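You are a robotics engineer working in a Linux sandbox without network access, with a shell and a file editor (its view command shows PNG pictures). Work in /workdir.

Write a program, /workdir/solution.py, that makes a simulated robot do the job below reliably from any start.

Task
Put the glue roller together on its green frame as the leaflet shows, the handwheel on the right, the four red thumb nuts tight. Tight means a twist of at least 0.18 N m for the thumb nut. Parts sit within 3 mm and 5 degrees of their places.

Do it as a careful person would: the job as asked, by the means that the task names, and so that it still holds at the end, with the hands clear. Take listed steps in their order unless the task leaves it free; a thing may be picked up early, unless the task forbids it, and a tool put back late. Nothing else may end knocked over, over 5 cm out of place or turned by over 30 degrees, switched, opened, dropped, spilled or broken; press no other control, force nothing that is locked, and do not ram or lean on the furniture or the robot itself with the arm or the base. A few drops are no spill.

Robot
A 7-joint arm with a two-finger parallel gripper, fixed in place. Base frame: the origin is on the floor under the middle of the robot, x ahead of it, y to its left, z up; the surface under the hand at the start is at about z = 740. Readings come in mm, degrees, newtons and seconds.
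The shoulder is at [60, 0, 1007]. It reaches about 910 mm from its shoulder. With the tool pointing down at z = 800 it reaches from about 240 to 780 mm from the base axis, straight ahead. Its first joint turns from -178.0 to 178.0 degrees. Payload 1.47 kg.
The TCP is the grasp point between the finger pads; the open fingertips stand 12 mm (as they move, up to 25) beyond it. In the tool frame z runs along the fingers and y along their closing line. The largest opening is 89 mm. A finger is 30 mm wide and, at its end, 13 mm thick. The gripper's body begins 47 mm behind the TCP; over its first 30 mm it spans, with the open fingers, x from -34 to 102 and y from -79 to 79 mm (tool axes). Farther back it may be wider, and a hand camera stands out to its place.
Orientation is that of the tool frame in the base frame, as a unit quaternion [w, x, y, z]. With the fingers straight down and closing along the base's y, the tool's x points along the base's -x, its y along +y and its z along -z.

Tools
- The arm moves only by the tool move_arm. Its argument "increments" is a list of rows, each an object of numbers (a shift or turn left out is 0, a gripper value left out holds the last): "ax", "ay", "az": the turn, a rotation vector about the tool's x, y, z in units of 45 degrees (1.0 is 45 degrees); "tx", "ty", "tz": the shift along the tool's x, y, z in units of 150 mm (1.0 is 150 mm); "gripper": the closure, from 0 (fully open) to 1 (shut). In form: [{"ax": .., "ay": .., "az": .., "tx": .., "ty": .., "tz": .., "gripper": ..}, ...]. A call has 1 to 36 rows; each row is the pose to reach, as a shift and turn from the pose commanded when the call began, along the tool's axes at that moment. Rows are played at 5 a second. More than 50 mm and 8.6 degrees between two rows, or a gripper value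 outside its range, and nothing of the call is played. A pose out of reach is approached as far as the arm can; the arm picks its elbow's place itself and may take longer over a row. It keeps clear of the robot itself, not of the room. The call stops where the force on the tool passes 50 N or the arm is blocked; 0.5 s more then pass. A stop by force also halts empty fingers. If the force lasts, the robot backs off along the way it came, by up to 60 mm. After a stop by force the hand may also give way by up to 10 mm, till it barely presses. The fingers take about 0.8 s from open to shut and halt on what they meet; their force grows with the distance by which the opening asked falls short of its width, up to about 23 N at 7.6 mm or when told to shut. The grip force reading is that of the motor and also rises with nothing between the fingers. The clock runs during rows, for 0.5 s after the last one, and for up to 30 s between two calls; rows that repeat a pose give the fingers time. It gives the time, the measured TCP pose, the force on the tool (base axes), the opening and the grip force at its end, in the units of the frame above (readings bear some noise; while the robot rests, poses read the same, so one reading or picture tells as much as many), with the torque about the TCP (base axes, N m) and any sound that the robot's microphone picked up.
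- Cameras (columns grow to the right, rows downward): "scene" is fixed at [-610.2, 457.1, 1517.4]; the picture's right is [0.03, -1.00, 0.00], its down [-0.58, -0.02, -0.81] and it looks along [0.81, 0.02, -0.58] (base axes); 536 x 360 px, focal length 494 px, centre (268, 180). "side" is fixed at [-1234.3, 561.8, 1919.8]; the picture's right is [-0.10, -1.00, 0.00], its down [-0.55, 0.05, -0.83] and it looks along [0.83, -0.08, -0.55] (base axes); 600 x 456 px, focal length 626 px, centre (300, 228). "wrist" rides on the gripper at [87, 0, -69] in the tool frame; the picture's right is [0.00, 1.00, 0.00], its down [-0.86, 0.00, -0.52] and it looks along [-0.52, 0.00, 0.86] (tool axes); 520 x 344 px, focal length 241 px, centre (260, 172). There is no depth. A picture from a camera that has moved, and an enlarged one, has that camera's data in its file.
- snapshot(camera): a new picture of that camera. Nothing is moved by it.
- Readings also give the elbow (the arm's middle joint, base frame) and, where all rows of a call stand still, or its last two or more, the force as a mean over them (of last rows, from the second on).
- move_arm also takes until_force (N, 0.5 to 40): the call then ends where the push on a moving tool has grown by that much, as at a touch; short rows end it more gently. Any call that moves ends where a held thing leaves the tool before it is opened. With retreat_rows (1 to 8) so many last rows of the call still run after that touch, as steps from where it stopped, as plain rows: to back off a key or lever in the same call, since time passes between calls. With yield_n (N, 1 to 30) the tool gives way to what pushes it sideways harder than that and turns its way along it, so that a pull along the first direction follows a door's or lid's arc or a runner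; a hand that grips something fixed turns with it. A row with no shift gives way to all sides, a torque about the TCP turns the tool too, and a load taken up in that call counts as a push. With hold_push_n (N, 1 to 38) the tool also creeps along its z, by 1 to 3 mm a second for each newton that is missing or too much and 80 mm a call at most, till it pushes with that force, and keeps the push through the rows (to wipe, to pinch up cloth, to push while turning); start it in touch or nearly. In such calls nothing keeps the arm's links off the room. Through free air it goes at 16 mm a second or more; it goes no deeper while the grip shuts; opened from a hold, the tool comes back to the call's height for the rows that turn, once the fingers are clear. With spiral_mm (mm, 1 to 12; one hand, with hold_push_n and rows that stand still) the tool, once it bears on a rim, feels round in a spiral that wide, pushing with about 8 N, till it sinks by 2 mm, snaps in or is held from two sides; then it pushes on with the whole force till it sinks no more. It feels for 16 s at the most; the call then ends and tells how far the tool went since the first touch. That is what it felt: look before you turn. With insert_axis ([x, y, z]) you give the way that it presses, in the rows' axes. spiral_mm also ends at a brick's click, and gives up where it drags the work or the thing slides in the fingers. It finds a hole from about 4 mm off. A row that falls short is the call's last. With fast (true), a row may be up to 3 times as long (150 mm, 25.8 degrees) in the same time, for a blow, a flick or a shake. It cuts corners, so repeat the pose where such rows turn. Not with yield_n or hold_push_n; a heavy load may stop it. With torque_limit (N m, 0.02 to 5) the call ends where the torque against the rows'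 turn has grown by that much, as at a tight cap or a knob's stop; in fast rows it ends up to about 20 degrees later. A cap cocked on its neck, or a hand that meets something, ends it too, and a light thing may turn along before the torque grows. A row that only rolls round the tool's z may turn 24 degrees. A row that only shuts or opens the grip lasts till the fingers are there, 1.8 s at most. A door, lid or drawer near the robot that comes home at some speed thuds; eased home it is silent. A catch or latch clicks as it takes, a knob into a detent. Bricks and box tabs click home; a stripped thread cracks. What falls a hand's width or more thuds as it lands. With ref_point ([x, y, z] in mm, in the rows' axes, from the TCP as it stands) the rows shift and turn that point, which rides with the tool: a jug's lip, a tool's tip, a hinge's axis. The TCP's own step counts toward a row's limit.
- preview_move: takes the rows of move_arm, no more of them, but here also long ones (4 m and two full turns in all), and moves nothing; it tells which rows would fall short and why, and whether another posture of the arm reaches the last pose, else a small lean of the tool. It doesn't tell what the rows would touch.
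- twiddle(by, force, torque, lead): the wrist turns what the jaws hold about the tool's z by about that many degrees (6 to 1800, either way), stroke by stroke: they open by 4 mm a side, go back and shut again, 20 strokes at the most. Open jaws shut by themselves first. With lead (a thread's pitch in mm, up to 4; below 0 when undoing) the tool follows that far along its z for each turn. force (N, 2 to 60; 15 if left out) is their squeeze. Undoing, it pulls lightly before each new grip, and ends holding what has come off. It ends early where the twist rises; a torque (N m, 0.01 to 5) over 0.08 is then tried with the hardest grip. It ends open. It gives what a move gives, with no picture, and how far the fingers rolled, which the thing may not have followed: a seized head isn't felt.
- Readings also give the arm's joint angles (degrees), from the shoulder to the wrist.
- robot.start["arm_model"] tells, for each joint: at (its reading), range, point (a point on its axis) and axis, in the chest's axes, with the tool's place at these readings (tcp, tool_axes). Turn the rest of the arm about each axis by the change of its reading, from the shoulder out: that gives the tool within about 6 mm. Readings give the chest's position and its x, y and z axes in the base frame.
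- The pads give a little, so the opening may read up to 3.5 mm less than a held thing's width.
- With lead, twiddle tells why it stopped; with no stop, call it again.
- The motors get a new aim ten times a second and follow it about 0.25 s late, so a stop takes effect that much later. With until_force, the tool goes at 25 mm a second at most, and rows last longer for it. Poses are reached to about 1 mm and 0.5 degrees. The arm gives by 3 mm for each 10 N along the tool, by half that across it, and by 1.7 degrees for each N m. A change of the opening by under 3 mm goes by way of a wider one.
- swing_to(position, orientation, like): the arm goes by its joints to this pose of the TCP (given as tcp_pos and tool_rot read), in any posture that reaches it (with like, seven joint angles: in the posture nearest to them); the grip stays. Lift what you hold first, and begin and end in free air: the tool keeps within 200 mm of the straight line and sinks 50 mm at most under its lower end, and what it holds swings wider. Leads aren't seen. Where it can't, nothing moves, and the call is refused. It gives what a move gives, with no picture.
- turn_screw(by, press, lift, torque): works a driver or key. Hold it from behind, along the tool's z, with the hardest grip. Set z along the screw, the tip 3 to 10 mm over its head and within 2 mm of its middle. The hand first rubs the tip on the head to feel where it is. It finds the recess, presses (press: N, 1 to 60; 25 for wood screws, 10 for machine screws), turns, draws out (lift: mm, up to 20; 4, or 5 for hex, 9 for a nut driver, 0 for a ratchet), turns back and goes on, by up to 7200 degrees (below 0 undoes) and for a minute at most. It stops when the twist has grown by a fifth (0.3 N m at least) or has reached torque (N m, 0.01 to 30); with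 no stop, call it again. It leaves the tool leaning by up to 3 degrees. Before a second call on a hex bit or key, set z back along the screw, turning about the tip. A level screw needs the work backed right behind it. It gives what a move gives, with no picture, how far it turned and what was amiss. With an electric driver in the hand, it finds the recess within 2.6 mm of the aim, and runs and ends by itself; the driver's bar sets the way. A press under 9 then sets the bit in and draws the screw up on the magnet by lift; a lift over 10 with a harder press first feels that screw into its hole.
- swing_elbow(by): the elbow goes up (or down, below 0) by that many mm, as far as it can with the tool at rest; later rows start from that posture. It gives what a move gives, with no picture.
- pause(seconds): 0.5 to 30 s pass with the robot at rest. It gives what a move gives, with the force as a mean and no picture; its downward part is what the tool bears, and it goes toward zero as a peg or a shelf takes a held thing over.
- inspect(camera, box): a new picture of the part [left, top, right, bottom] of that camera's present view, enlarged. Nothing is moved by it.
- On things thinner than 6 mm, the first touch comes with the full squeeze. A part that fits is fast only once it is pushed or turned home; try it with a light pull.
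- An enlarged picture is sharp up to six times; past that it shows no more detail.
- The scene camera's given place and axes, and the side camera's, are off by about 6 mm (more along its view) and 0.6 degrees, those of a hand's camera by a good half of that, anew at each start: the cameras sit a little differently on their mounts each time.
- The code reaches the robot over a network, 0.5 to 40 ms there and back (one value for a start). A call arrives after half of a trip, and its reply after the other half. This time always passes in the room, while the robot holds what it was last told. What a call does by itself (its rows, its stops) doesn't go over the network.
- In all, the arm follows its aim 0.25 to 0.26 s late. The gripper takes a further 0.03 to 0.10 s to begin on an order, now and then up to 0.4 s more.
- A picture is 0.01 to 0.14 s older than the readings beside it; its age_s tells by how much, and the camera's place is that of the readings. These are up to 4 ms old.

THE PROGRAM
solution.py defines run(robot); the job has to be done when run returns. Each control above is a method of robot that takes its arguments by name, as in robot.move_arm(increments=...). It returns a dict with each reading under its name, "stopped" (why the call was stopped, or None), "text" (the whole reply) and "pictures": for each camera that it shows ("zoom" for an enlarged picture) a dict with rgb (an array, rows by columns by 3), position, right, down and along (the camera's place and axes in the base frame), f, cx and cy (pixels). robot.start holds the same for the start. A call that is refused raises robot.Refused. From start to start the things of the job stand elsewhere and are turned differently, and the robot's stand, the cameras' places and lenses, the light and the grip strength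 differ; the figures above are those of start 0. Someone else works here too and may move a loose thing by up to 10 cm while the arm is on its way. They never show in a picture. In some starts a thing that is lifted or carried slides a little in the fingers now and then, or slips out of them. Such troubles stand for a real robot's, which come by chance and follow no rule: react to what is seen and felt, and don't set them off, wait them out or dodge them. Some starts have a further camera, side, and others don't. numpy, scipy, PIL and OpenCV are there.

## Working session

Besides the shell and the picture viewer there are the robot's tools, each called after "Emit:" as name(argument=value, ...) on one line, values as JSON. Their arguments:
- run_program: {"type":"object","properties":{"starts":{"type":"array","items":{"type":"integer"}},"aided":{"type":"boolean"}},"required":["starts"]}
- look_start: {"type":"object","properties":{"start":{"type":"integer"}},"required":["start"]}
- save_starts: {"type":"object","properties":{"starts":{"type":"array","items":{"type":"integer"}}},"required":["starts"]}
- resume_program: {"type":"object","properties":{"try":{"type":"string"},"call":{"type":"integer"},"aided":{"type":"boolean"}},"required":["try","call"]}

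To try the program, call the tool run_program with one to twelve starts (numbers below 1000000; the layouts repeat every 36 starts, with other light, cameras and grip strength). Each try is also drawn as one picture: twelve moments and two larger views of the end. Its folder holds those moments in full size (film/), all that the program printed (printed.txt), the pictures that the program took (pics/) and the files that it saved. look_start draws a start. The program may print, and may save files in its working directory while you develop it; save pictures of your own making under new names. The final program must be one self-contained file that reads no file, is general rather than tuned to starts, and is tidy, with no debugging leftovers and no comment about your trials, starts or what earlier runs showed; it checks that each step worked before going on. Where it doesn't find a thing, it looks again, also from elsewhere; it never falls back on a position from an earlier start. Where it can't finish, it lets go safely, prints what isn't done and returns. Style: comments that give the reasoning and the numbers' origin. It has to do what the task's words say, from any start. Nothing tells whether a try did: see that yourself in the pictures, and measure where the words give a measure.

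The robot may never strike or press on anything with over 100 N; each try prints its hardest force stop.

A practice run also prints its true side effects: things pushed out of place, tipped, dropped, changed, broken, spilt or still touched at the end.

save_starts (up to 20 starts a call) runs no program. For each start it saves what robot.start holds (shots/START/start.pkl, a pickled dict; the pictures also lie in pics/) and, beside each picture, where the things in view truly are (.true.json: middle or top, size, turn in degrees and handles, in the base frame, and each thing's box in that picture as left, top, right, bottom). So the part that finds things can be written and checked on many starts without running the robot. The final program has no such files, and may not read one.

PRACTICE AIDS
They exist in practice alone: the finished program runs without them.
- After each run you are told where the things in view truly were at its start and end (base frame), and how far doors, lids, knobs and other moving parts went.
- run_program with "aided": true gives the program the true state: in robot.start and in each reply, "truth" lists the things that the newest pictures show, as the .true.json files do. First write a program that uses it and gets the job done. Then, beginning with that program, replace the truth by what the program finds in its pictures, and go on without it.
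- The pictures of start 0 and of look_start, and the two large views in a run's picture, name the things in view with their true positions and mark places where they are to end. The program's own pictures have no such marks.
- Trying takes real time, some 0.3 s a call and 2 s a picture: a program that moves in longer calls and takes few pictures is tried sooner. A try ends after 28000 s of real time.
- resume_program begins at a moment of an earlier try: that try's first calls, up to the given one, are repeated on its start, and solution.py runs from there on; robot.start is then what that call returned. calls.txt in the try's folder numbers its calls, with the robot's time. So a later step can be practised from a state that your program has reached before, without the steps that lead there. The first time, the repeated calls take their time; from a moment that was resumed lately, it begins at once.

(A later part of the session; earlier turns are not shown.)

```bash
cd /workdir; cat src/70_skills.py src/80_job.py dev/hook.py
```

```text
# ---------------------------------------------------------------- taking and fitting parts

GIVE = .15         # mm that the arm gives sideways for each newton
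TIGHT = .18        # N m, as the task asks
TIGHTEN_TO = .3    # N m: a good margin over that, and about what the pads can pass on


class Fitter(Surveyor):
    """Takes parts, and sets them on their seats or down on the bench."""

    def shift(self, by, **options):
        """A move from the present aim; in touch with something, that is what counts."""
        return self.arm.move(pose(by) @ self.arm.aim, **options)

    def take(self, plan):
        arm, thing, grip = self.arm, plan.thing, plan.grip
        kind, T = thing.kind, thing.T @ grip.T
        arm.fingers(grip.width + 2 * plan.play)
        self.travel(raised(T, LIFT_OFF))
        self.last_look(thing)
        thing.examined = False
        thing.failed.append(grip.T)  # until it has proved itself
        if arm.move(raised(T, 30), stride=5, until_force=3) or (
                arm.move(T, stride=2.5, until_force=3) and norm((arm.at - T)[:3, 3]) > 1.5):
            raise Trouble(f"the fingers met something on the way to the {kind.name}")
        arm.fingers(0)
        if abs(arm.gap - grip.width) > 2.5:
            gap = arm.gap
            arm.fingers(grip.width + 2 * plan.play)
            raise Trouble(f"the fingers closed to {gap:.0f} mm on the {kind.name}, not {grip.width:.0f}")
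        self.held, self.width = thing, grip.width
        self.hold = self.centred(inv(arm.at) @ thing.T, inv(grip.T))
        self.carry(self.shift(30 * UP, stride=3, until_force=15))
        self.carry(arm.go(raised(T, LIFT_OFF), stride=10))
        thing.failed.pop()

    def last_look(self, thing):
        """Someone may have moved the thing, or another next to it, while the hand was on its way."""
        kind, others = thing.kind, self.world.bodies(thing)
        view = self.shoot(thing.skin)
        seen = fit(kind.shape, thing.T, [view], (3, 2, 1.5), (3, 3, .1, .1, .1, 3), others)
        match = agreement(kind, seen, [view], others)
        note('last look', d6(inv(thing.T) @ seen), match); keep(view, [thing.body], 'last', others)
        if match is not None and (match < FOUND - .15 or norm((seen - thing.T)[:3, 3]) > 2.5):
            raise Lost([thing], f"the {kind.name} is no longer where it was seen")
        self.check_around(thing.middle, thing)

    @staticmethod
    def centred(hold, like):
        """The pads square a thing up between them: of its pose in the tool only
        x, z and the turn about y stay free; the rest is as in `like`."""
        turn = turn_of(hold @ inv(like))[1]
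        T = spin(1, turn) @ like
        T[[0, 2], 3] = hold[[0, 2], 3]
        return T

    def holding(self):
        return self.held is not None and abs(self.arm.gap - self.width) < 2.5

    def carry(self, stopped=None):
        """Checks, after a move, that the thing is still in the fingers and has come along."""
        if not self.holding():
            raise Trouble(f"the {self.held.kind.name} slipped out of the fingers")
        if stopped:
            raise Trouble(f"the {self.held.kind.name} caught on something: {stopped}")

    def check_hold(self):
        """Looks where the held thing now sits, since it may have slid or swung between the pads."""
        arm, kind, tries = self.arm, self.held.kind, []
        view = self.shoot(place(arm.at @ self.hold, kind.shape.skin))
        pivot = pose((0, 0, tip_depth(self.width) - 6))
        for swing, slide in itertools.product((0, 12, -12, 25, -25), (0, 6)):
            if best_of(tries)[0] < GOOD - .1:
                start = arm.at @ pose((0, 0, slide)) @ pivot @ spin(1, swing) @ inv(pivot) @ self.hold
                seen = fit(kind.shape, start, [view], (4, 3, 2, 1.5, 1, 1, .7), (5, .5, 3, .3, 8, .3),
                           axes=arm.at[:3, :3])
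                tries.append(((agreement(kind, seen, [view]) or 0) - .05 * bool(tries), seen))
        match, seen = best_of(tries)
        note('in hand', d6(inv(arm.at) @ seen @ inv(self.hold)), match, len(tries)); keep(view, [(kind.shape, seen)], 'hold')
        if match > GONE:
            self.hold = self.centred(inv(arm.at) @ seen, self.hold)

    def press_down(self, to, force=4):
        """Lowers the held thing's origin to that height; returns how far above it it stopped."""
        def height():
            return (self.arm.at @ self.hold)[2, 3] - to

        if height() < 12 or not self.shift(-(height() - 6) * UP, stride=3, until_force=force):
            self.shift(-height() * UP, stride=1, until_force=force)
        self.carry()
        return height()

    def feel_about(self, radius):
        """Circles with a light push, so that the thing drops into a guide
        whose rim it stands on, and gives way to what then pushes it aside."""
        start = raised(self.arm.aim, -1)  # 1 mm is a push of 3 N
        circle = [pose((x, y, 0)) @ start for x, y in ring((0, 0), radius, 12)]
        self.arm.play([start] + circle + circle[:1] + [start] * 3)
        self.ease()

    def ease(self):
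        push = self.arm.force * [1, 1, 0]
        if norm(push) > 1.5:
            self.shift(np.clip(GIVE * push, -1.5, 1.5))

    def insert(self, step, goal):
        """Lowers the held part onto its seat, feeling its way into the guides, and lets go."""
        arm, kind = self.arm, step.kind
        # The wiper is only 2 mm shorter than the posts are apart. Turned
        # askew it passes between them with 3 mm to spare at each end.
        askew = spin(2, 14 * (kind is WIPER))
        clear = 133 if kind is WIPER else step.rise + 10
        self.carry(self.travel(raised(goal, max(clear, 175 - step.seat[2])) @ askew @ inv(self.hold)))
        self.check_hold()
        self.check_around(goal[:3, 3])
        T = goal @ inv(self.hold)
        fall = self.world.space(self.held).lift_needed(hand_boxes(self.width, RELEASE_PLAY), T, 1)
        note('fall', fall)
        if fall > step.fall + 3 or arm.posture(T)[0] > .99:
            raise Trouble(f"the {kind.name} has slid in the fingers too far to be seated")
        if kind is WIPER:
            self.carry(arm.go(raised(goal, clear) @ askew @ inv(self.hold), stride=5))
            if self.press_down(goal[2, 3] + step.rise + 7, 2.5) > 1.5:
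                raise Trouble("the wiper bar does not pass between the posts")
            self.carry(arm.move(raised(T, step.rise + 7), swing=2))
            self.ease()
        else:
            self.carry(arm.go(raised(T, clear), stride=8))
            self.carry(arm.move(raised(T, step.rise + 4), stride=3, until_force=4) and None)
        depth = fall or -1.5
        for radius in (.8, 1.2, .8, 1.8, 2.4, 0):
            above = self.press_down(goal[2, 3] + depth) + depth
            note('down', d6(inv(goal) @ arm.at @ self.hold), self.world.frame.T[:3, :3].T @ arm.force)
            if above < (7.5 if kind is NUT else fall + 1.5):  # a nut's thread starts 5 mm up
                return self.let_go(goal)
            self.feel_about(radius)
        raise Trouble(f"the {kind.name} sticks {above:.0f} mm above its seat")

    def set_down(self, goal):
        """Puts the held thing on the bench, by feel."""
        T = goal @ inv(self.hold)
        self.carry(self.travel(raised(T, LIFT_OFF)))
        self.check_around(goal[:3, 3])
        self.press_down(goal[2, 3] - 2, 3)
        self.held.aside = True
        self.let_go(goal)

    def let_go(self, T):
        """Opens the fingers, with the thing believed at T, and draws them up and away."""
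        thing, arm = self.held, self.arm
        arm.fingers(self.width + 2 * RELEASE_PLAY)
        thing.T, self.held = T, None
        if self.shift(30 * UP, stride=3, until_force=6):
            raise Trouble(f"the fingers caught on the {thing.kind.name}")

    def check_seat(self, step, thing):
        """Looks from two sides how a part sits; one that has stuck is somewhere up its guide."""
        kind, goal, others = thing.kind, step.goal_for(thing, self.world), self.world.bodies(thing)
        thing.T, views, tries = goal, [], []
        for elevation in (60, 50, 75):
            views.append(self.look_at(thing.skin, elevation, thing, views))
            if len(views) > 1:
                tries = []
                for dz in np.arange(0, step.rise + 8, 8):
                    if best_of(tries)[0] < GOOD - .1:
                        P = fit(kind.shape, raised(goal, dz), views, (5, 4, 3, 2, 1.5, 1, 1), (3, 3, 5, 3, 3, 3), others)
                        tries.append(((agreement(kind, P, views, others) or 0) - .05 * bool(dz), P))
                if best_of(tries)[0] > FOUND:
                    break
        match, seen = best_of(tries)
        note('seat', d6(inv(goal) @ seen), match, len(views)); keep(views[0], [(kind.shape, seen)], 'seat', others)
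        if match < FOUND - .15:
            raise Lost([thing], f"the {kind.name} is not to be seen on its seat")
        seen = raised(seen, .8)  # bright edges bloom outward, which makes things look that much lower
        miss = inv(goal) @ seen
        tilt = norm(turn_of(miss) * [1, 1, kind is not NUT])
        seated = norm(miss[:2, 3]) < 2.8 and abs(miss[2, 3]) < 2 and tilt < 4.5
        thing.T, thing.examined = goal if seated else seen, True
        return seated

    def tighten(self, nut):
        """Screws a nut down its stud; returns the greatest twist that it was felt to bear."""
        arm = self.arm
        # The fingertips stay 8 mm over the bridge bar, and sink 3 mm in a call.
        spot = np.r_[nut.T[:2, 3], self.world.level + STEPS[-1].seat[2] + 8 + tip_depth(26)]
        T = min((tool_pose(spot, heading) for heading in range(0, 360, 15)), key=lambda T: abs(arm.posture(T)[1]))
        arm.fingers(42)
        self.travel(raised(T, 40))
        if arm.move(T, stride=2.5, until_force=3):
            raise Trouble("the fingers met something on the way to a thumb nut")
        twists = []
        for _ in range(8):  # a call makes two and a half turns, and the thread has five and a half
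            stopped = arm.twiddle(by=1800, lead=1, torque=TIGHTEN_TO)
            note('twiddle', stopped, arm.reply.get('fingers rolled'), arm.reply.get('strokes'), arm.at[2, 3] - spot[2], arm.reply.get('sound'))
            if stopped:
                told = re.search(r"(\d\.\d+) N m", stopped)
                twists.append(TIGHTEN_TO if "torque asked" in stopped else float(told[1]) if told else 0)
                if twists[-1] > TIGHT + .06 or len(twists) == 4:
                    break
            arm.fingers(42)
            arm.go(tool_pose(spot, heading_and_lean(arm.at)[0]), stride=3)
        arm.fingers(42)
        self.shift(40 * UP, stride=4, until_force=6)
        return max(twists, default=0)


# ---------------------------------------------------------------- the job

class Job(Fitter):
    """Works through the leaflet, and puts right what goes wrong on the way."""

    def do(self, step):
        trouble, troubles = None, 0
        for _ in range(40):
            try:
                if trouble:
                    self.recover(trouble)
                    trouble = None
                if self.advance(step):
                    return
            except (Trouble, self.robot.Refused) as new:
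                print(f"{step.kind.name}: {new}")
                trouble, troubles = new, troubles + 1
                if troubles == 8:
                    break
        raise Trouble(f"the {step.kind.name} could not be fitted")

    def advance(self, step):
        """One look or move toward a step; returns whether it is done."""
        world, kind = self.world, step.kind
        parts = [t for t in world.loose() if t.kind is kind]
        if not parts:
            self.find([kind], self.uncovered)
            if world.lacks(kind) + sum(t.kind is kind and t.home for t in world.things) == kind.count:
                raise Trouble(f"no {kind.name} is to be seen")
            return False
        for thing in parts:
            if step.is_over_seat(thing, world) and (kind is NUT or not thing.examined):
                thing.home = self.check_seat(step, thing) if kind is not NUT else self.screw_on(step, thing)
                return thing.home
        if not any(t.examined for t in parts):
            self.examine(max(parts, key=lambda t: abs(t.T[2, 2])))
        plan, to_seat = plan_step(self.arm, world, step)
        if not plan.thing.examined:
            self.examine(plan.thing)
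            return False
        note('plan', plan.thing.kind.name, 'seat' if to_seat else 'aside', plan.cost, plan.play, plan.grip.width)
        origin = plan.thing.middle
        self.take(plan)
        if to_seat:
            self.insert(step, plan.goal)
        else:
            self.set_down(plan.goal)
        if plan.thing.kind is FEED:
            self.look_under(origin)
        return False

    def look_under(self, spot):
        """The feed table may have hidden small parts, and those it lay on may have shifted."""
        world = self.world
        self.uncovered = spot
        under = [t for t in world.loose() if norm((t.middle - spot)[:2]) < FEED.radius + 15 and t.kind.radius < 25]
        world.things = [t for t in world.things if t not in under]
        if any(map(world.lacks, PARTS)):
            self.find([kind for kind in PARTS for _ in range(world.lacks(kind))], spot)

    def screw_on(self, step, nut):
        if not nut.examined:
            self.check_seat(step, nut)
        nut.examined = False
        twist = self.tighten(nut)
        if not self.check_seat(step, nut) or twist < TIGHT:
            raise Trouble(f"a thumb nut is not down and tight; it bore {twist:.2f} N m")
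        return True

    def recover(self, trouble):
        """Draws back, frees the hand, and finds what has gone astray."""
        arm, world, thing = self.arm, self.world, self.held
        lost = [t for t in getattr(trouble, "things", []) if t in world.things]
        near = lost[0].middle if lost else arm.at[:3, 3]
        world.things = [t for t in world.things if t not in lost]
        if thing and not self.holding():
            thing.T, self.held = arm.at @ self.hold, None
            if not any(step.kind is thing.kind and step.is_over_seat(thing, world) for step in STEPS):
                world.things.remove(thing)
                lost.append(thing)
        if arm.at[2, 3] < world.level + CRUISE + 60:
            self.shift(40 * UP, stride=3, until_force=15)
        if self.held:
            self.put_away()
        if lost:
            self.find([t.kind for t in lost], near)

    def put_away(self):
        """Sets the held thing down, as it is held, in a free place."""
        arm, world, thing = self.arm, self.world, self.held
        space, boxes = world.space(thing), hand_boxes(self.width, RELEASE_PLAY)
        for goals in free_places(arm, world, thing) + [[thing.T]]:
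            tools = np.array([goal @ inv(self.hold) for goal in goals])
            costs = posture_costs(arm, tools)
            for i in np.argsort(costs)[:np.isfinite(costs).sum()]:
                if space.lift_needed(boxes, tools[i], 1.5) < 4:
                    return self.set_down(goals[i])
        self.set_down(thing.T)

    def stand_clear(self):
        """Frees the hand, if it still holds something, and takes it up out of the way."""
        try:
            if self.holding():
                self.put_away()
            self.held = None
            if self.world:
                for T in self.way_out(self.arm.aim, self.world.space()):
                    self.arm.go(raised(T, 0), stride=15)
                self.open_wide()
        except (Trouble, self.robot.Refused) as trouble:
            print(f"Could not take the hand clear: {trouble}")


def run(robot):
    job, todo = Job(robot), list(STEPS)
    try:
        job.survey()
        job.uncovered = job.world.frame.middle
        while todo:
            note('==', todo[0].kind.name, job.arm.reply['time'])
            job.do(todo[0])
            todo.pop(0)
        # Tightening one nut may have eased the other on its bridge bar.
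        twists = [job.tighten(t) for t in job.world.things if t.kind is NUT]
        print("The glue roller is together; the thumb nuts bore", ", ".join(f"{t:.2f}" for t in twists), "N m.")
    except (Trouble, robot.Refused) as trouble:
        print(f"Stopped: {trouble}. Not done:", ", ".join(s.kind.name for s in todo) or "the nuts' last check")
    job.stand_clear()
import pickle,time
np.set_printoptions(suppress=True,precision=2,linewidth=200)
KINDS={k.name:k for k in PARTS}
def true_pose(t):
    k=KINDS[t['name']]; return pose(t['centre'],(0,0,t['yaw']))@pose(-k.shape.middle)
WOODEN_RESTS=[CRADLE,REST_UNDER[WIPER],REST_UNDER[BRIDGE],FEED_REST]
def true_world(truth,F):
    W=World(Thing(FRAME,F))
    for t in truth:
        if t['name'] in KINDS: W.things.append(Thing(KINDS[t['name']],true_pose(t)))
    for k,p in zip([0,0,1,2,3],[(-280,-80),(-280,5),(0,120),(360,100),(400,-45)]): W.things.append(Thing(WOODEN_RESTS[k],F@pose((*p,0))))
    W.clutter=place(F,[(x,158+z*.305,z) for x in range(-575,-140,5) for z in range(0,295,5)])
    W.walls=[(F[:3,1],F[:3,1]@F[:3,3]+295),(F[:3,0],F[:3,0]@F[:3,3]+726)]
    W.top=np.array([[-620,640],[-160,270.]])
    return W
def frame_of(truth):
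    w=[t for t in truth if t['name']=='orange wiper bar'][0]
    return pose([*w['centre'][:2],740],(0,0,w['yaw']))@pose((0,-120,0))
NPIC=[0]
def keep(view,items,name,others=()):
    im=np.ascontiguousarray(np.clip(view.rgb/view.balance,0,255).astype('uint8'))
    for sh,T in items:
        P=place(T,sh.points[sh.edges_seen(place(inv(T),view.eye),900)]); P=P[view.shows(P,others)]
        for q in view.project(P): cv2.circle(im,(int(round(q[0]*8)),int(round(q[1]*8))),5,(255,0,255),-1,cv2.LINE_AA,3)
    cv2.imwrite(f'v{NPIC[0]:03d}_{name}.jpg',im[...,::-1]); NPIC[0]+=1
def d6(T): return np.r_[T[:3,3],turn_of(T)].round(1).tolist()
def note(*a): print('  ',*[round(float(x),2) if isinstance(x,(float,np.floating)) else x for x in a])
_go=Arm.go
def _go2(self,goal,**o):
    a=self.aim.copy()
    try: return _go(self,goal,**o)
    except Trouble as e:
        note('GO FAILED',str(e),'from',a[:3,3],heading_and_lean(a),'to',goal[:3,3],heading_and_lean(goal),'posture',self.posture(goal),'at',self.at[:3,3],heading_and_lean(self.at),self.reply['joint angles'],self.force,self.gap); raise
Arm.go=_go2

_read=Arm.read; STAT=dict(aside=0,swings=0,back=0)
def _read2(self,reply):
    r=_read(self,reply)
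    if hasattr(self,'span'):
        STAT['aside']=max(STAT['aside'],round(self.elbow_aside())); STAT['back']=max(STAT['back'],round(float(self.posture(self.at)[2])))
        t=reply.get('text','')
        for l in t.split('\n'):
            if any(w in l.lower() for w in ('sound','heard','thud','crack','click')) and not l.startswith('truth'): note('SOUND',l[:150])
        if reply.get('stopped') and 'push' not in reply['stopped'] and 'touch' not in reply['stopped'] and 'twist' not in reply['stopped']: note('STOP',reply['stopped'][:170],'gap',self.gap,self.at[:3,3])
    return r
Arm.read=_read2
_re=Arm.raise_elbow
def _re2(self):
    a=self.elbow_aside(); _re(self)
    if a>70: STAT['swings']+=1; note('elbow',a,'->',self.elbow_aside())
Arm.raise_elbow=_re2
_survey=Surveyor.survey
def _survey2(self):
    _survey(self); note('found',len(self.world.things),'lacks',[k.name for k in PARTS if self.world.lacks(k)],d6(self.mount))
Surveyor.survey=_survey2
_find=Surveyor.find
def _find2(self,kinds,near):
    old=list(self.world.things); _find(self,kinds,near)
    note('FIND',[k.name for k in kinds],'->',[(t.kind.name,d6(inv(self.world.frame.T)@t.T),round(t.match,2)) for t in self.world.things if t not in old])
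Surveyor.find=_find2
_run=run
LOG=[]
def note(*a):
    s=' '.join(str(round(float(x),2) if isinstance(x,(float,np.floating)) else x) for x in a); LOG.append(s)
    with open('log.txt','a') as f: f.write(s+'\n')
_print=print
def print(*a): note('PRINT',*a); _print(*a)
def run(robot):
    t=time.time()
    try: _run(robot)
    finally: _print(STAT,round(time.time()-t))
```

```bash
cd /workdir; cut -c1-260 runs/020_start52/log.txt; ls runs/020_start52 | head -50; tail -30 runs/020_start52/calls.txt | cut -c1-200
```

```text
elbow 120.64 -> 59.67
elbow 127.13 -> 69.76
found 22 lacks [] [-5.8, -0.4, 5.4, -0.4, 0.4, 0.0]
== brass bearing block 56.7
examined brass bearing block [-0.6, -0.5, -0.1, 0.0, -0.0, 0.2] 0.93
plan brass bearing block seat 17.79 3.5 20
last look [-0.1, -0.3, -0.0, 0.0, -0.0, -0.2] 0.94
PRINT brass bearing block: the fingers closed to 0 mm on the brass bearing block, not 20
gone brass bearing block 0.0
PRINT brass bearing block: the brass bearing block is no longer where it was seen
elbow 71.22 -> 40.99
FIND ['brass bearing block'] -> [('brass bearing block', [-67.3, 212.7, -0.1, 0.0, -0.0, -126.4], np.float64(0.93))]
examined brass bearing block [-0.8, -0.3, -0.0, -0.0, 0.0, 0.0] 0.96
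plan brass bearing block seat 28.43 5 20
last look [-0.4, -0.4, -0.0, -0.0, -0.0, -0.2] 0.99
STOP stopped in row 12: the arm was blocked (forearm on something outside); the commanded pose is now the measured one gap 30.5 [613.3 463.7 820.2]
PRINT brass bearing block: the fingers met something on the way to the brass bearing block
examined brass bearing block [-0.9, -0.4, -0.0, 0.0, 0.0, -0.1] 0.95
plan brass bearing block seat 21.2 3.5 20
last look [0.3, -0.2, -0.0, 0.0, 0.0, -0.0] 0.95
in hand [-1.0, 0.3, 1.1, 0.0, -0.6, -0.0] 0.93 1
fall 29.0
down [0.2, 0.0, 28.8, -0.1, -0.0, -0.0] [ 0.26  0.09 -0.91]
seat [-0.3, 0.1, -0.4, 0.3, -0.0, -0.2] 0.92 2
== brass bearing block 263.1
examined brass bearing block [0.1, -0.2, -0.0, -0.0, 0.0, -0.1] 0.95
plan brass bearing block seat 36.43 5 20
last look [-0.3, -0.2, 0.0, -0.0, -0.0, -0.2] 1.0
STOP stopped in row 12: the arm was blocked (forearm on something outside); the commanded pose is now the measured one gap 29.8 [612.9 462.2 820.1]
PRINT brass bearing block: the fingers met something on the way to the brass bearing block
examined brass bearing block [-0.1, -0.0, -0.0, -0.0, 0.0, -0.1] 0.97
plan brass bearing block seat 44.43 5 20
last look [-0.5, -0.4, -0.0, -0.0, -0.0, -0.0] 0.99
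STOP stopped in row 3: the arm was blocked (forearm on something outside); the commanded pose is now the measured one gap 30.1 [615.9 463.2 816.8]
PRINT brass bearing block: the fingers met something on the way to the brass bearing block
examined brass bearing block [-0.1, -0.1, -0.0, -0.0, 0.0, 0.0] 0.95
plan brass bearing block seat 52.43 5 20
last look [-0.3, -0.2, -0.0, -0.0, -0.0, -0.0] 0.99
STOP stopped in row 6: the arm was blocked (forearm on something outside); the commanded pose is now the measured one gap 30.0 [617.9 460.7 806.9]
PRINT brass bearing block: the fingers met something on the way to the brass bearing block
examined brass bearing block [-0.0, 0.1, -0.0, -0.0, 0.0, 0.0] 0.95
plan brass bearing block seat 60.43 5 20
last look [-0.2, -0.1, -0.0, -0.0, -0.0, -0.1] 0.99
STOP stopped in row 8: the arm was blocked (hand on something outside); the commanded pose is now the measured one gap 29.4 [615.2 470.4 815.7]
PRINT brass bearing block: the fingers met something on the way to the brass bearing block
examined brass bearing block [0.2, 0.1, 0.0, -0.0, 0.0, -0.0] 0.97
plan brass bearing block seat 68.43 5 20
last look [-0.3, -0.5, -0.0, -0.0, -0.0, -0.0] 0.99
STOP stopped in row 4: the arm was blocked (hand on something outside); the commanded pose is now the measured one gap 30.8 [614.1 470.1 822.7]
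PRINT brass bearing block: the fingers met something on the way to the brass bearing block
examined brass bearing block [-0.0, -0.0, -0.0, -0.0, 0.0, 0.0] 0.96
plan brass bearing block seat 76.43 5 20
last look [-0.1, -0.4, -0.0, -0.0, -0.0, -0.2] 0.99
STOP stopped in row 14: the arm was blocked (hand on something outside); the commanded pose is now the measured one gap 29.8 [615.5 468.8 823.7]
PRINT brass bearing block: the fingers met something on the way to the brass bearing block
elbow 70.43 -> 51.89
examined brass bearing block [0.1, 0.1, -0.0, -0.0, 0.0, -0.0] 0.96
plan brass bearing block seat 84.43 5 20
last look [-0.3, -0.4, -0.0, -0.0, -0.0, -0.0] 0.99
STOP stopped in row 3: the arm was blocked (hand on something outside); the commanded pose is now the measured one gap 30.5 [616.4 469.4 823.4]
PRINT brass bearing block: the fingers met something on the way to the brass bearing block
examined brass bearing block [0.1, 0.1, -0.0, -0.0, 0.0, 0.0] 0.97
plan brass bearing block seat 92.43 5 20
elbow 72.61 -> 58.1
last look [-0.6, -0.6, -0.0, -0.0, -0.0, -0.0] 0.98
STOP stopped in row 4: the arm was blocked (hand on something outside); the commanded pose is now the measured one gap 30.0 [614.5 470.9 823.4]
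PRINT brass bearing block: the fingers met something on the way to the brass bearing block
PRINT Stopped: the brass bearing block could not be fitted. Not done: brass bearing block, glue trough, steel glue roller, feed table, orange wiper bar, white spacer block, white spacer block, rubber roller, black bearing block, black bearing block, bridge bar
calls.txt
film
film.png
log.txt
pics
printed.txt
solution.py
v000_examine.jpg
v001_last.jpg
v002_gone.jpg
v003_examine.jpg
v004_last.jpg
v005_examine.jpg
v006_last.jpg
v007_hold.jpg
v008_seat.jpg
v009_examine.jpg
v010_last.jpg
v011_examine.jpg
v012_last.jpg
v013_examine.jpg
v014_last.jpg
v015_examine.jpg
v016_last.jpg
v017_examine.jpg
v018_last.jpg
v019_examine.jpg
v020_last.jpg
v021_examine.jpg
v022_last.jpg
v023_examine.jpg
v024_last.jpg
303 555.6 s inspect
304 559.1 s move_arm
305 560.3 s move_arm
306 564.2 s move_arm
307 566.0 s move_arm
308 567.7 s move_arm
309 572.8 s move_arm
310 574.7 s move_arm
311 576.5 s move_arm
312 577.8 s move_arm
313 579.9 s move_arm
314 579.9 s inspect
315 579.9 s inspect
316 581.7 s move_arm
317 581.8 s inspect
318 584.5 s move_arm
319 585.9 s move_arm
320 587.6 s move_arm
321 588.5 s swing_elbow
322 593.7 s move_arm
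323 595.8 s move_arm
324 597.5 s move_arm
325 599.2 s move_arm
326 599.2 s inspect
327 599.3 s inspect
328 602.9 s move_arm
329 604.0 s move_arm
330 607.2 s move_arm
331 609.7 s move_arm
332 611.8 s move_arm
```

```bash
cd /workdir; cut -c1-200 runs/020_start42/log.txt | grep -v '^elbow' | head -250
```

```text
found 21 lacks ['thumb nut'] [-1.0, 1.7, -2.4, 0.3, -0.1, 0.3]
== brass bearing block 70.9
examined brass bearing block [-0.7, -1.0, -1.8, -0.4, -0.2, -0.2] 0.9
plan brass bearing block seat 14.82 8 20
last look [-0.2, 0.9, -0.0, -0.0, -0.0, -0.1] 0.97
in hand [0.3, -0.0, 0.9, 0.1, 0.4, 0.1] 0.87 1
fall 35.65
STOP stopped in row 4: the force on the tool changed by as much as was asked; the commanded pose now lies on the row's line, as far along as the tool got gap 19.4 [458.3 256.5 918.5]
down [-1.5, -0.6, 115.3, 0.0, -0.1, -0.1] [ 0.6 -0.3  0.7]
STOP stopped in row 2: the force on the tool changed by as much as was asked; the commanded pose now lies on the row's line, as far along as the tool got gap 19.4 [458.2 256.7 918.5]
down [-1.7, -0.7, 115.3, 0.0, -0.1, -0.1] [-0.5 -0.5  0.1]
STOP stopped in row 2: the force on the tool changed by as much as was asked; the commanded pose now lies on the row's line, as far along as the tool got gap 19.4 [458.7 255.4 917.5]
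down [-0.4, -0.3, 114.3, -0.1, -0.1, -0.1] [ 0.5 -0.3 -1.1]
STOP stopped in row 8: the force on the tool changed by as much as was asked; the commanded pose now lies on the row's line, as far along as the tool got gap 19.4 [458.5 255.4 897. ]
down [-0.3, -0.5, 93.8, -0.1, -0.3, -0.1] [ 3.1 -0.5  0. ]
STOP stopped in row 16: the force on the tool changed by as much as was asked; the commanded pose now lies on the row's line, as far along as the tool got gap 19.4 [458.6 255.2 856.8]
down [-0.1, -0.4, 53.6, -0.1, -0.1, -0.1] [ 0.6  1.  -1.1]
down [-0.1, 0.2, 35.3, -0.1, -0.1, -0.1] [ 2.17 -1.07 -0.34]
seat [-0.2, 0.5, -0.1, 0.1, -0.5, -0.2] 0.96 2
== brass bearing block 205.7
examined brass bearing block [-0.8, 0.2, -1.5, -0.0, 0.6, -0.2] 0.91
plan brass bearing block seat 14.83 8 20
last look [0.2, -0.6, -0.0, 0.0, -0.0, 0.1] 0.96
in hand [0.4, 0.1, 0.3, 0.2, -0.3, -0.0] 0.89 1
fall 36.24
STOP stopped in row 4: the force on the tool changed by as much as was asked; the commanded pose now lies on the row's line, as far along as the tool got gap 19.5 [458.7  84.2 917.7]
down [-0.8, -0.4, 115.2, -0.1, 0.0, 0.2] [ 0.1 -0.1  0. ]
STOP stopped in row 2: the force on the tool changed by as much as was asked; the commanded pose now lies on the row's line, as far along as the tool got gap 19.5 [458.5  85.2 914.6]
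down [0.2, -0.2, 112.1, -0.1, 0.0, 0.2] [ 0.1 -0.   0.1]
down [0.1, -0.2, 37.2, 0.0, 0.1, 0.1] [ 0.13 -0.3  -0.82]
seat [-0.1, -0.2, -0.1, 0.0, 0.4, -0.3] 0.96 2
== glue trough 304.4
examined glue trough [-0.2, -0.2, -2.9, 0.4, 0.8, -0.0] 0.78
plan glue trough aside 5.17 8 2
last look [-0.1, 0.5, -0.0, 0.0, -0.0, 0.2] 0.54
STOP stopped in row 8: the force on the tool changed by as much as was asked; the commanded pose now lies on the row's line, as far along as the tool got gap 2.7 [ 589.5 -352.4  775.9]
examined glue trough [-0.8, 3.1, -1.6, 1.3, -0.2, 0.3] 0.83
plan glue trough seat 4.83 8 58
last look [0.5, 0.4, -0.0, -0.0, -0.0, -0.1] 0.7
in hand [-2.3, 0.1, 6.7, -0.1, 0.2, 0.0] 0.5 10
fall 0.0
STOP stopped in row 8: the force on the tool changed by as much as was asked; the commanded pose now lies on the row's line, as far along as the tool got gap 58.1 [461.1 146.9 793.3]
down [0.2, 0.9, 4.0, -0.1, 0.2, 0.1] [-0.5  0.3 -1.2]
STOP stopped in row 6: the force on the tool changed by as much as was asked; the commanded pose now lies on the row's line, as far along as the tool got gap 58.1 [460.9 148.1 790.1]
down [-1.0, 0.8, 0.8, -0.1, 0.2, -0.0] [-0.6 -0.2 -1.7]
seat [0.3, 1.1, -0.6, 1.6, -0.1, -0.3] 0.8 2
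== steel glue roller 448.9
examined steel glue roller [0.1, 0.1, -1.3, 1.7, 0.5, -0.0] 0.82
plan steel glue roller seat 7.19 8 44
last look [0.1, 0.2, -0.0, 0.0, -0.0, -0.3] 0.81
in hand [0.3, -0.3, -1.6, -0.0, 0.4, -0.1] 0.8 1
fall 0.82
STOP stopped in row 10: the force on the tool changed by as much as was asked; the commanded pose now lies on the row's line, as far along as the tool got gap 42.7 [461.2 145.6 805.6]
down [-2.3, 1.1, 1.6, -0.1, -0.1, -0.0] [ 0.   0.2 -5.1]
seat [-2.2, 1.1, 0.8, 0.5, -0.1, 0.0] 0.82 2
== feed table 515.2
examined feed table [-0.5, -0.4, 0.0, -0.1, 0.1, 0.3] 0.91
plan feed table seat 6.9 9 54
last look [-0.2, -0.3, 0.1, 0.0, -0.0, -0.0] 0.91
in hand [-0.4, 0.2, 1.0, -0.2, -1.7, 0.4] 0.66 10
gone white spacer block 0.12
gone black bearing block 0.0
PRINT feed table: the white spacer block is no longer where it was seen
gone thumb nut 0.0
PRINT feed table: the thumb nut is no longer where it was seen
STOP stopped in row 9: the force on the tool changed by as much as was asked; the commanded pose now lies on the row's line, as far along as the tool got gap 54.6 [574.1  -1.1 776.6]
FIND ['thumb nut'] -> [('white spacer block', [200.9, -83.9, 0.1, 0.0, 0.0, -168.4], np.float64(0.83)), ('thumb nut', [153.5, 53.7, 0.1, -0.0, -0.0, 108.4], np.float64(0.93)), ('black bearing block', 
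gone thumb nut 0.11
PRINT feed table: the thumb nut is no longer where it was seen
FIND ['thumb nut'] -> [('thumb nut', [228.9, 96.8, 12.4, 68.7, -47.2, -23.3], np.float64(0.91))]
examined feed table [6.8, -2.1, -6.6, 7.7, -12.6, -11.4] 0.82
examined black bearing block [-0.4, -0.3, -1.3, -0.7, 0.2, 0.6] 0.92
plan black bearing block aside 3.89 8 34
last look [-0.6, -0.0, -0.0, 0.0, 0.0, -0.4] 0.93
examined thumb nut [0.3, -0.3, -0.1, 0.0, -0.0, 1.2] 0.99
plan thumb nut aside 10.08 5 26.2
last look [-0.1, -1.1, -0.0, -0.0, -0.0, 0.2] 1.0
gone thumb nut 0.0
PRINT feed table: the thumb nut is no longer where it was seen
STOP stopped in row 8: the force on the tool changed by as much as was asked; the commanded pose now lies on the row's line, as far along as the tool got gap 26.1 [ 448.3 -102.5  771.8]
FIND ['thumb nut'] -> [('thumb nut', [240.2, 103.9, 0.1, -0.0, -0.0, 105.4], np.float64(0.96))]
examined rubber roller [-0.0, 0.4, -0.0, 0.0, -0.0, -0.1] 0.92
plan rubber roller aside 3.84 8 44
last look [-0.0, -0.7, -0.0, 0.0, 0.0, 0.1] 0.76
STOP stopped in row 7: the force on the tool changed by as much as was asked; the commanded pose now lies on the row's line, as far along as the tool got gap 43.1 [379.3 450.7 790.2]
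gone thumb nut 0.0
PRINT feed table: the thumb nut is no longer where it was seen
FIND ['thumb nut'] -> [('thumb nut', [117.2, 98.7, 0.1, -0.0, -0.0, 113.2], np.float64(0.69))]
plan feed table aside 10.52 8 11
last look [-0.9, 0.4, -0.1, 0.0, 0.1, 0.1] 0.28
PRINT feed table: the feed table is no longer where it was seen
FIND ['feed table'] -> [('feed table', [167.8, 120.8, -1.2, -0.3, -0.9, 119.6], np.float64(0.89))]
examined feed table [0.4, -0.6, -0.0, 0.0, 0.0, 0.1] 0.96
plan feed table seat 10.17 5 54
last look [0.6, -0.2, -0.1, 0.0, -0.0, 0.0] 0.89
in hand [0.2, -0.3, 0.8, 0.1, 0.3, -0.1] 0.83 1
fall 0.0
STOP stopped in row 8: the force on the tool changed by as much as was asked; the commanded pose now lies on the row's line, as far along as the tool got gap 54.2 [382.1 192.6 834.3]
down [0.3, 2.1, 4.7, 0.1, -0.4, 0.1] [ 0.6 -0.9 -0.4]
STOP stopped in row 4: the force on the tool changed by as much as was asked; the commanded pose now lies on the row's line, as far along as the tool got gap 54.2 [380.7 192.3 832. ]
down [0.6, 0.4, 2.3, -0.4, -0.3, -0.2] [ 0.3 -1.3  0.6]
STOP stopped in row 4: the force on the tool changed by as much as was asked; the commanded pose now lies on the row's line, as far along as the tool got gap 54.2 [380.5 192.1 830. ]
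down [0.7, 0.4, 0.2, 0.0, -0.0, -0.2] [ 0.  -0.6 -2.1]
FIND ['thumb nut', 'thumb nut'] -> [('thumb nut', [240.4, 104.0, 0.1, -0.0, -0.0, 104.0], np.float64(0.93)), ('thumb nut', [117.2, 98.6, 0.1, -0.0, -0.0, 114.6], np.float64(0.74))]
seat [-0.3, 0.8, -1.0, 0.2, -0.3, 0.0] 0.93 2
== orange wiper bar 1146.6
examined orange wiper bar [0.4, -0.7, -0.0, -0.0, -0.0, -0.1] 0.98
plan orange wiper bar seat 6.48 8 6
last look [-0.3, 0.3, 0.0, -0.0, -0.0, 0.0] 0.97
in hand [0.2, 0.0, -0.7, -0.1, 0.7, -0.0] 0.83 1
fall 0.0
STOP stopped in row 7: the force on the tool changed by as much as was asked; the commanded pose now lies on the row's line, as far along as the tool got gap 5.7 [488.7 148.1 835.3]
down [0.5, 0.1, 0.9, 0.0, -0.4, -0.0] [ 0.3 -0.4  0.7]
seat [1.2, -1.0, -2.9, 0.2, -0.0, 0.0] 0.9 2
plan orange wiper bar seat 10.72 3.5 6
last look [0.0, 1.3, 0.0, -0.0, 0.0, -0.1] None
in hand [-0.7, -0.1, -4.5, 0.1, 1.6, 0.1] 0.87 1
fall 0.0
STOP stopped in row 14: the force on the tool changed by as much as was asked; the commanded pose now lies on the row's line, as far along as the tool got gap 6.0 [483.9 191.3 931.1]
PRINT orange wiper bar: the wiper bar does not pass between the posts
STOP stopped in row 29: the force on the tool changed by as much as was asked; the commanded pose now lies on the row's line, as far along as the tool got gap 6.0 [651.4 151.5 791.6]
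examined orange wiper bar [-1.4, -0.7, -0.0, -0.0, 0.0, -0.0] 0.81
plan orange wiper bar seat 7.48 5 6
last look [0.7, 0.2, 0.0, -0.0, -0.0, 0.1] 0.33
PRINT orange wiper bar: the orange wiper bar is no longer where it was seen
FIND ['orange wiper bar'] -> [('orange wiper bar', [-6.0, 187.2, 8.1, 0.0, 0.0, -179.3], np.float64(0.75))]
examined orange wiper bar [-1.0, -1.8, -8.9, 3.4, -0.1, -0.6] 0.84
plan orange wiper bar seat 9.7 3.5 6
last look [-0.7, -0.7, 0.0, -0.1, 0.0, 0.0] 0.0
PRINT orange wiper bar: the orange wiper bar is no longer where it was seen
FIND ['orange wiper bar'] -> [('orange wiper bar', [-6.3, 187.3, 8.1, 0.0, 0.0, -179.4], np.float64(0.79))]
examined orange wiper bar [-1.6, -3.9, -7.8, -0.4, -0.2, -0.6] 0.93
plan orange wiper bar seat 6.51 8 6
last look [-0.2, -0.2, 0.0, -0.0, 0.0, 0.1] 0.97
in hand [0.4, 0.1, -1.3, -0.0, 1.2, 0.1] 0.0 10
fall 0.0
STOP stopped in row 9: the force on the tool changed by as much as was asked; the commanded pose now lies on the row's line, as far along as the tool got gap 6.2 [488.6 191.4 835.9]
down [0.5, 0.2, 0.4, 0.1, -0.2, 0.1] [ 1.1 -0.   0.3]
seat [-0.6, 0.6, -0.2, -0.4, 0.1, 0.1] 0.89 2
== white spacer block 1461.1
examined white spacer block [-0.3, 0.5, -1.4, 0.5, 0.0, 0.5] 0.91
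plan white spacer block seat 2.67 8 20
last look [-0.1, -0.5, 0.0, -0.0, -0.0, -0.1] 0.95
in hand [0.1, 0.2, 0.8, 0.1, 0.5, -0.0] 0.84 1
fall 0.0
STOP stopped in row 4: the force on the tool changed by as much as was asked; the commanded pose now lies on the row's line, as far along as the tool got gap 19.5 [460.1 254.1 956. ]
down [-0.7, -0.1, 95.4, 0.1, -0.1, 0.1] [-0.2  0.1  1.5]
STOP stopped in row 8: the force on the tool changed by as much as was asked; the commanded pose now lies on the row's line, as far along as the tool got gap 19.5 [460.3 254.6 860.9]
down [-0.1, -0.4, 0.3, 0.0, -0.2, 0.1] [-0.7  0.6 -0.5]
seat [0.6, -0.2, -0.2, -0.0, -0.4, 0.2] 0.9 2
== white spacer block 1545.0
examined white spacer block [-0.2, -0.2, -1.1, 0.0, -0.1, -0.6] 0.94
plan white spacer block seat 8.53 8 20
last look [0.0, 0.0, -0.0, -0.0, 0.0, 0.2] 0.97
in hand [0.1, -0.2, 0.4, -0.3, -0.0, 0.1] 0.91 1
fall 0.0
STOP stopped in row 3: the force on the tool changed by as much as was asked; the commanded pose now lies on the row's line, as far along as the tool got gap 19.8 [437.6  87.1 962.1]
down [2.1, -0.4, 95.7, 0.0, 0.1, 0.1] [ 1.  -0.  -0.2]
STOP stopped in row 27: the force on the tool changed by as much as was asked; the commanded pose now lies on the row's line, as far along as the tool got gap 19.8 [437.   85.2 887.5]
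down [0.2, 0.2, 21.1, 0.0, 0.1, 0.2] [ 1.   1.4 -1.9]
STOP stopped in row 7: the force on the tool changed by as much as was asked; the commanded pose now lies on the row's line, as far along as the tool got gap 19.8 [437.3  85.2 867.1]
down [0.2, -0.1, 0.7, 0.0, 0.1, 0.1] [0.7 1.3 0.2]
seat [0.4, -0.3, -0.0, -0.2, -0.3, 0.2] 0.91 2
== rubber roller 1645.5
examined rubber roller [-0.6, -0.0, -1.8, -5.2, 0.1, -0.1] 0.92
plan rubber roller seat 4.19 8 44
last look [0.3, 0.1, 0.0, 0.0, -0.0, -0.0] 0.84
in hand [-1.0, 0.4, -0.9, -0.0, 0.3, 0.1] 0.89 1
fall 0.0
STOP stopped in row 12: the force on the tool changed by as much as was asked; the commanded pose now lies on the row's line, as far along as the tool got gap 43.5 [460.6 170.7 871.9]
down [0.3, 0.5, -0.3, -0.2, 0.4, -0.0] [-0.4 -0.2 -2.4]
seat [0.1, 0.7, 0.6, 1.2, -0.1, -0.1] 0.87 2
== black bearing block 1709.4
examined black bearing block [-0.0, -1.2, -1.5, -0.9, -1.3, 0.2] 0.95
plan black bearing block seat 6.54 8 20
last look [-0.2, -0.3, -0.0, 0.0, 0.0, -0.3] 0.93
in hand [-0.3, -0.1, 1.7, -0.4, -1.7, 0.2] 0.96 1
fall 0.0
STOP stopped in row 3: the force on the tool changed by as much as was asked; the commanded pose now lies on the row's line, as far along as the tool got gap 19.7 [460.1 255.8 925. ]
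down [-0.8, 0.9, 21.0, 0.3, -0.0, -0.0] [-0.1 -0.   0.7]
STOP stopped in row 3: the force on the tool changed by as much as was asked; the commanded pose now lies on the row's line, as far along as the tool got gap 19.7 [460.7 255.  922. ]
down [-0.0, 1.4, 18.0, 0.1, -0.0, -0.0] [ 1.4 -0.7 -0.8]
down [-0.2, 1.1, -0.3, 0.2, -0.0, 0.1] [ 0.62 -0.51  1.37]
seat [0.2, 0.8, -0.5, 0.3, -0.5, 0.2] 0.94 2
== black bearing block 1796.1
examined black bearing block [0.0, 0.8, -1.0, 0.0, 0.5, -0.3] 0.95
plan black bearing block seat 6.47 8 20
last look [-0.1, -0.6, -0.0, 0.0, -0.0, 0.1] 0.97
in hand [0.1, 0.0, 0.8, 0.0, -0.4, -0.0] 0.98 1
fall 1.34
STOP stopped in row 4: the force on the tool changed by as much as was asked; the commanded pose now lies on the row's line, as far along as the tool got gap 19.3 [460.5  83.5 923.3]
down [-1.6, -0.4, 21.5, -0.1, 0.3, -0.0] [-0.2 -0.7 -0. ]
STOP stopped in row 2: the force on the tool changed by as much as was asked; the commanded pose now lies on the row's line, as far along as the tool got gap 19.3 [460.4  82.5 923.2]
down [-2.6, -0.3, 21.4, -0.1, 0.3, -0.0] [ 0.5 -0.9  0.4]
STOP stopped in row 2: the force on the tool changed by as much as was asked; the commanded pose now lies on the row's line, as far along as the tool got gap 19.3 [460.9  82.9 923.2]
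down [-2.2, -0.8, 21.4, -0.1, 0.3, -0.0] [ 0.2 -0.1  1.2]
STOP stopped in row 3: the force on the tool changed by as much as was asked; the commanded pose now lies on the row's line, as far along as the tool got gap 19.3 [460.8  82.2 923.3]
down [-2.8, -0.8, 21.5, -0.2, 0.0, -0.0] [ 0.5 -0.   0.6]
STOP stopped in row 2: the force on the tool changed by as much as was asked; the commanded pose now lies on the row's line, as far along as the tool got gap 19.3 [460.8  82.2 923.2]
down [-2.8, -0.8, 21.4, -0.2, 0.0, -0.0] [-0.2  0.4  1.2]
STOP stopped in row 2: the force on the tool changed by as much as was asked; the commanded pose now lies on the row's line, as far along as the tool got gap 19.3 [459.6  82.7 923.3]
down [-2.3, 0.5, 21.5, -0.1, 0.0, 0.1] [ 0.2 -0.3  1.5]
PRINT black bearing block: the black bearing block sticks 21 mm above its seat
examined black bearing block [2.0, -1.5, -1.4, -0.3, -0.2, 0.2] 0.92
plan black bearing block seat 6.47 8 20
last look [-0.1, -0.5, -0.0, 0.0, 0.0, 0.0] 0.94
in hand [0.5, 0.0, 1.3, -0.2, -0.8, 0.0] 0.98 1
fall 2.18
STOP stopped in row 3: the force on the tool changed by as much as was asked; the commanded pose now lies on the row's line, as far along as the tool got gap 19.6 [458.5  86.2 922.1]
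down [1.2, 1.3, 21.1, 0.2, 0.0, -0.0] [-0.1  0.5  1.1]
STOP stopped in row 3: the force on the tool changed by as much as was asked; the commanded pose now lies on the row's line, as far along as the tool got gap 19.6 [459.   85.1 918.6]
down [0.2, 0.5, 17.6, -0.4, -0.1, -0.0] [ 0.4  2.6 -0.5]
STOP stopped in row 8: the force on the tool changed by as much as was asked; the commanded pose now lies on the row's line, as far along as the tool got gap 19.6 [459.4  84.8 903.1]
down [-0.1, 0.2, 2.1, -0.2, -0.1, -0.0] [ 0.5  1.5 -0.4]
seat [-0.4, 0.0, -0.8, -0.1, 0.6, -0.1] 0.93 2
== bridge bar 1965.1
examined bridge bar [-0.1, -0.4, -0.0, 0.0, 0.0, -0.0] 0.98
plan bridge bar seat 8.37 5 20
last look [-0.5, -0.3, -0.0, -0.0, 0.0, 0.0] 1.0
in hand [0.2, -0.1, 0.8, -0.0, -0.5, 0.0] 0.97 1
fall 0.0
STOP stopped in row 7: the force on the tool changed by as much as was asked; the commanded pose now lies on the row's line, as far along as the tool got gap 19.9 [461.7 255.7 915.2]
down [-0.9, 1.3, 0.1, -0.1, 0.2, 0.1] [-0.6  0.4  0.2]
seat [-0.7, 1.1, -0.1, -0.1, -0.2, -0.3] 0.81 2
== bridge bar 2034.1
examined bridge bar [-0.4, -0.9, -0.0, 0.0, -0.0, -0.0] 0.98
plan bridge bar seat 8.37 5 20
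last look [0.2, -0.0, -0.0, -0.0, 0.0, 0.0] 1.0
in hand [-0.3, -0.1, 0.5, 0.0, -0.2, 0.1] 0.94 1
fall 0.0
STOP stopped in row 3: the force on the tool changed by as much as was asked; the commanded pose now lies on the row's line, as far along as the tool got gap 20.1 [464.1  84.7 939.4]
down [-0.1, -1.9, 25.1, 0.1, -0.2, -0.0] [ 0.1 -1.   0.4]
STOP stopped in row 7: the force on the tool changed by as much as was asked; the commanded pose now lies on the row's line, as far along as the tool got gap 20.1 [463.4  84.5 914.3]
down [-0.3, -1.3, -0.0, -0.0, -0.2, -0.1] [ 0.1 -0.7  0.6]
seat [-0.6, -1.0, 0.1, -0.1, 0.8, -0.1] 0.97 2
== thumb nut 2096.8
examined thumb nut [-0.6, 0.8, -0.6, 7.6, 4.8, 13.2] 0.69
plan thumb nut seat 8.97 8 26.2
last look [-0.8, -0.5, 0.0, -0.0, 0.0, 0.2] 0.52
PRINT thumb nut: the fingers closed to 17 mm on the thumb nut, not 26
examined thumb nut [0.4, -0.3, -0.1, -0.0, -0.0, -0.1] 1.0
plan thumb nut seat 10.15 3.5 26.2
STOP stopped in row 2: the arm was blocked; the commanded pose is now the measured one gap 33.2 [674.4 -96.6 953.7]
GO FAILED the arm was stopped: stopped in row 2: the arm was blocked; the commanded pose is now the measured one from [685.69 -96.25 964.24] (np.float64(25.70493784750655), array([-0.03,  0.12,  0.  ]
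PRINT thumb nut: the arm was stopped: stopped in row 2: the arm was blocked; the commanded pose is now the measured one
plan thumb nut seat 10.15 3.5 26.2
last look [-0.4, -0.6, -0.0, -0.0, 0.0, -0.1] 1.0
STOP stopped in row 2: the arm was blocked; the commanded pose is now the measured one gap 26.8 [684.1 -96.  869.2]
GO FAILED the arm was stopped: stopped in row 2: the arm was blocked; the commanded pose is now the measured one from [686.05 -95.25 853.12] (np.float64(25.533789411621697), array([-0.02, -0.02,  0.  
PRINT thumb nut: the arm was stopped: stopped in row 2: the arm was blocked; the commanded pose is now the measured one
```

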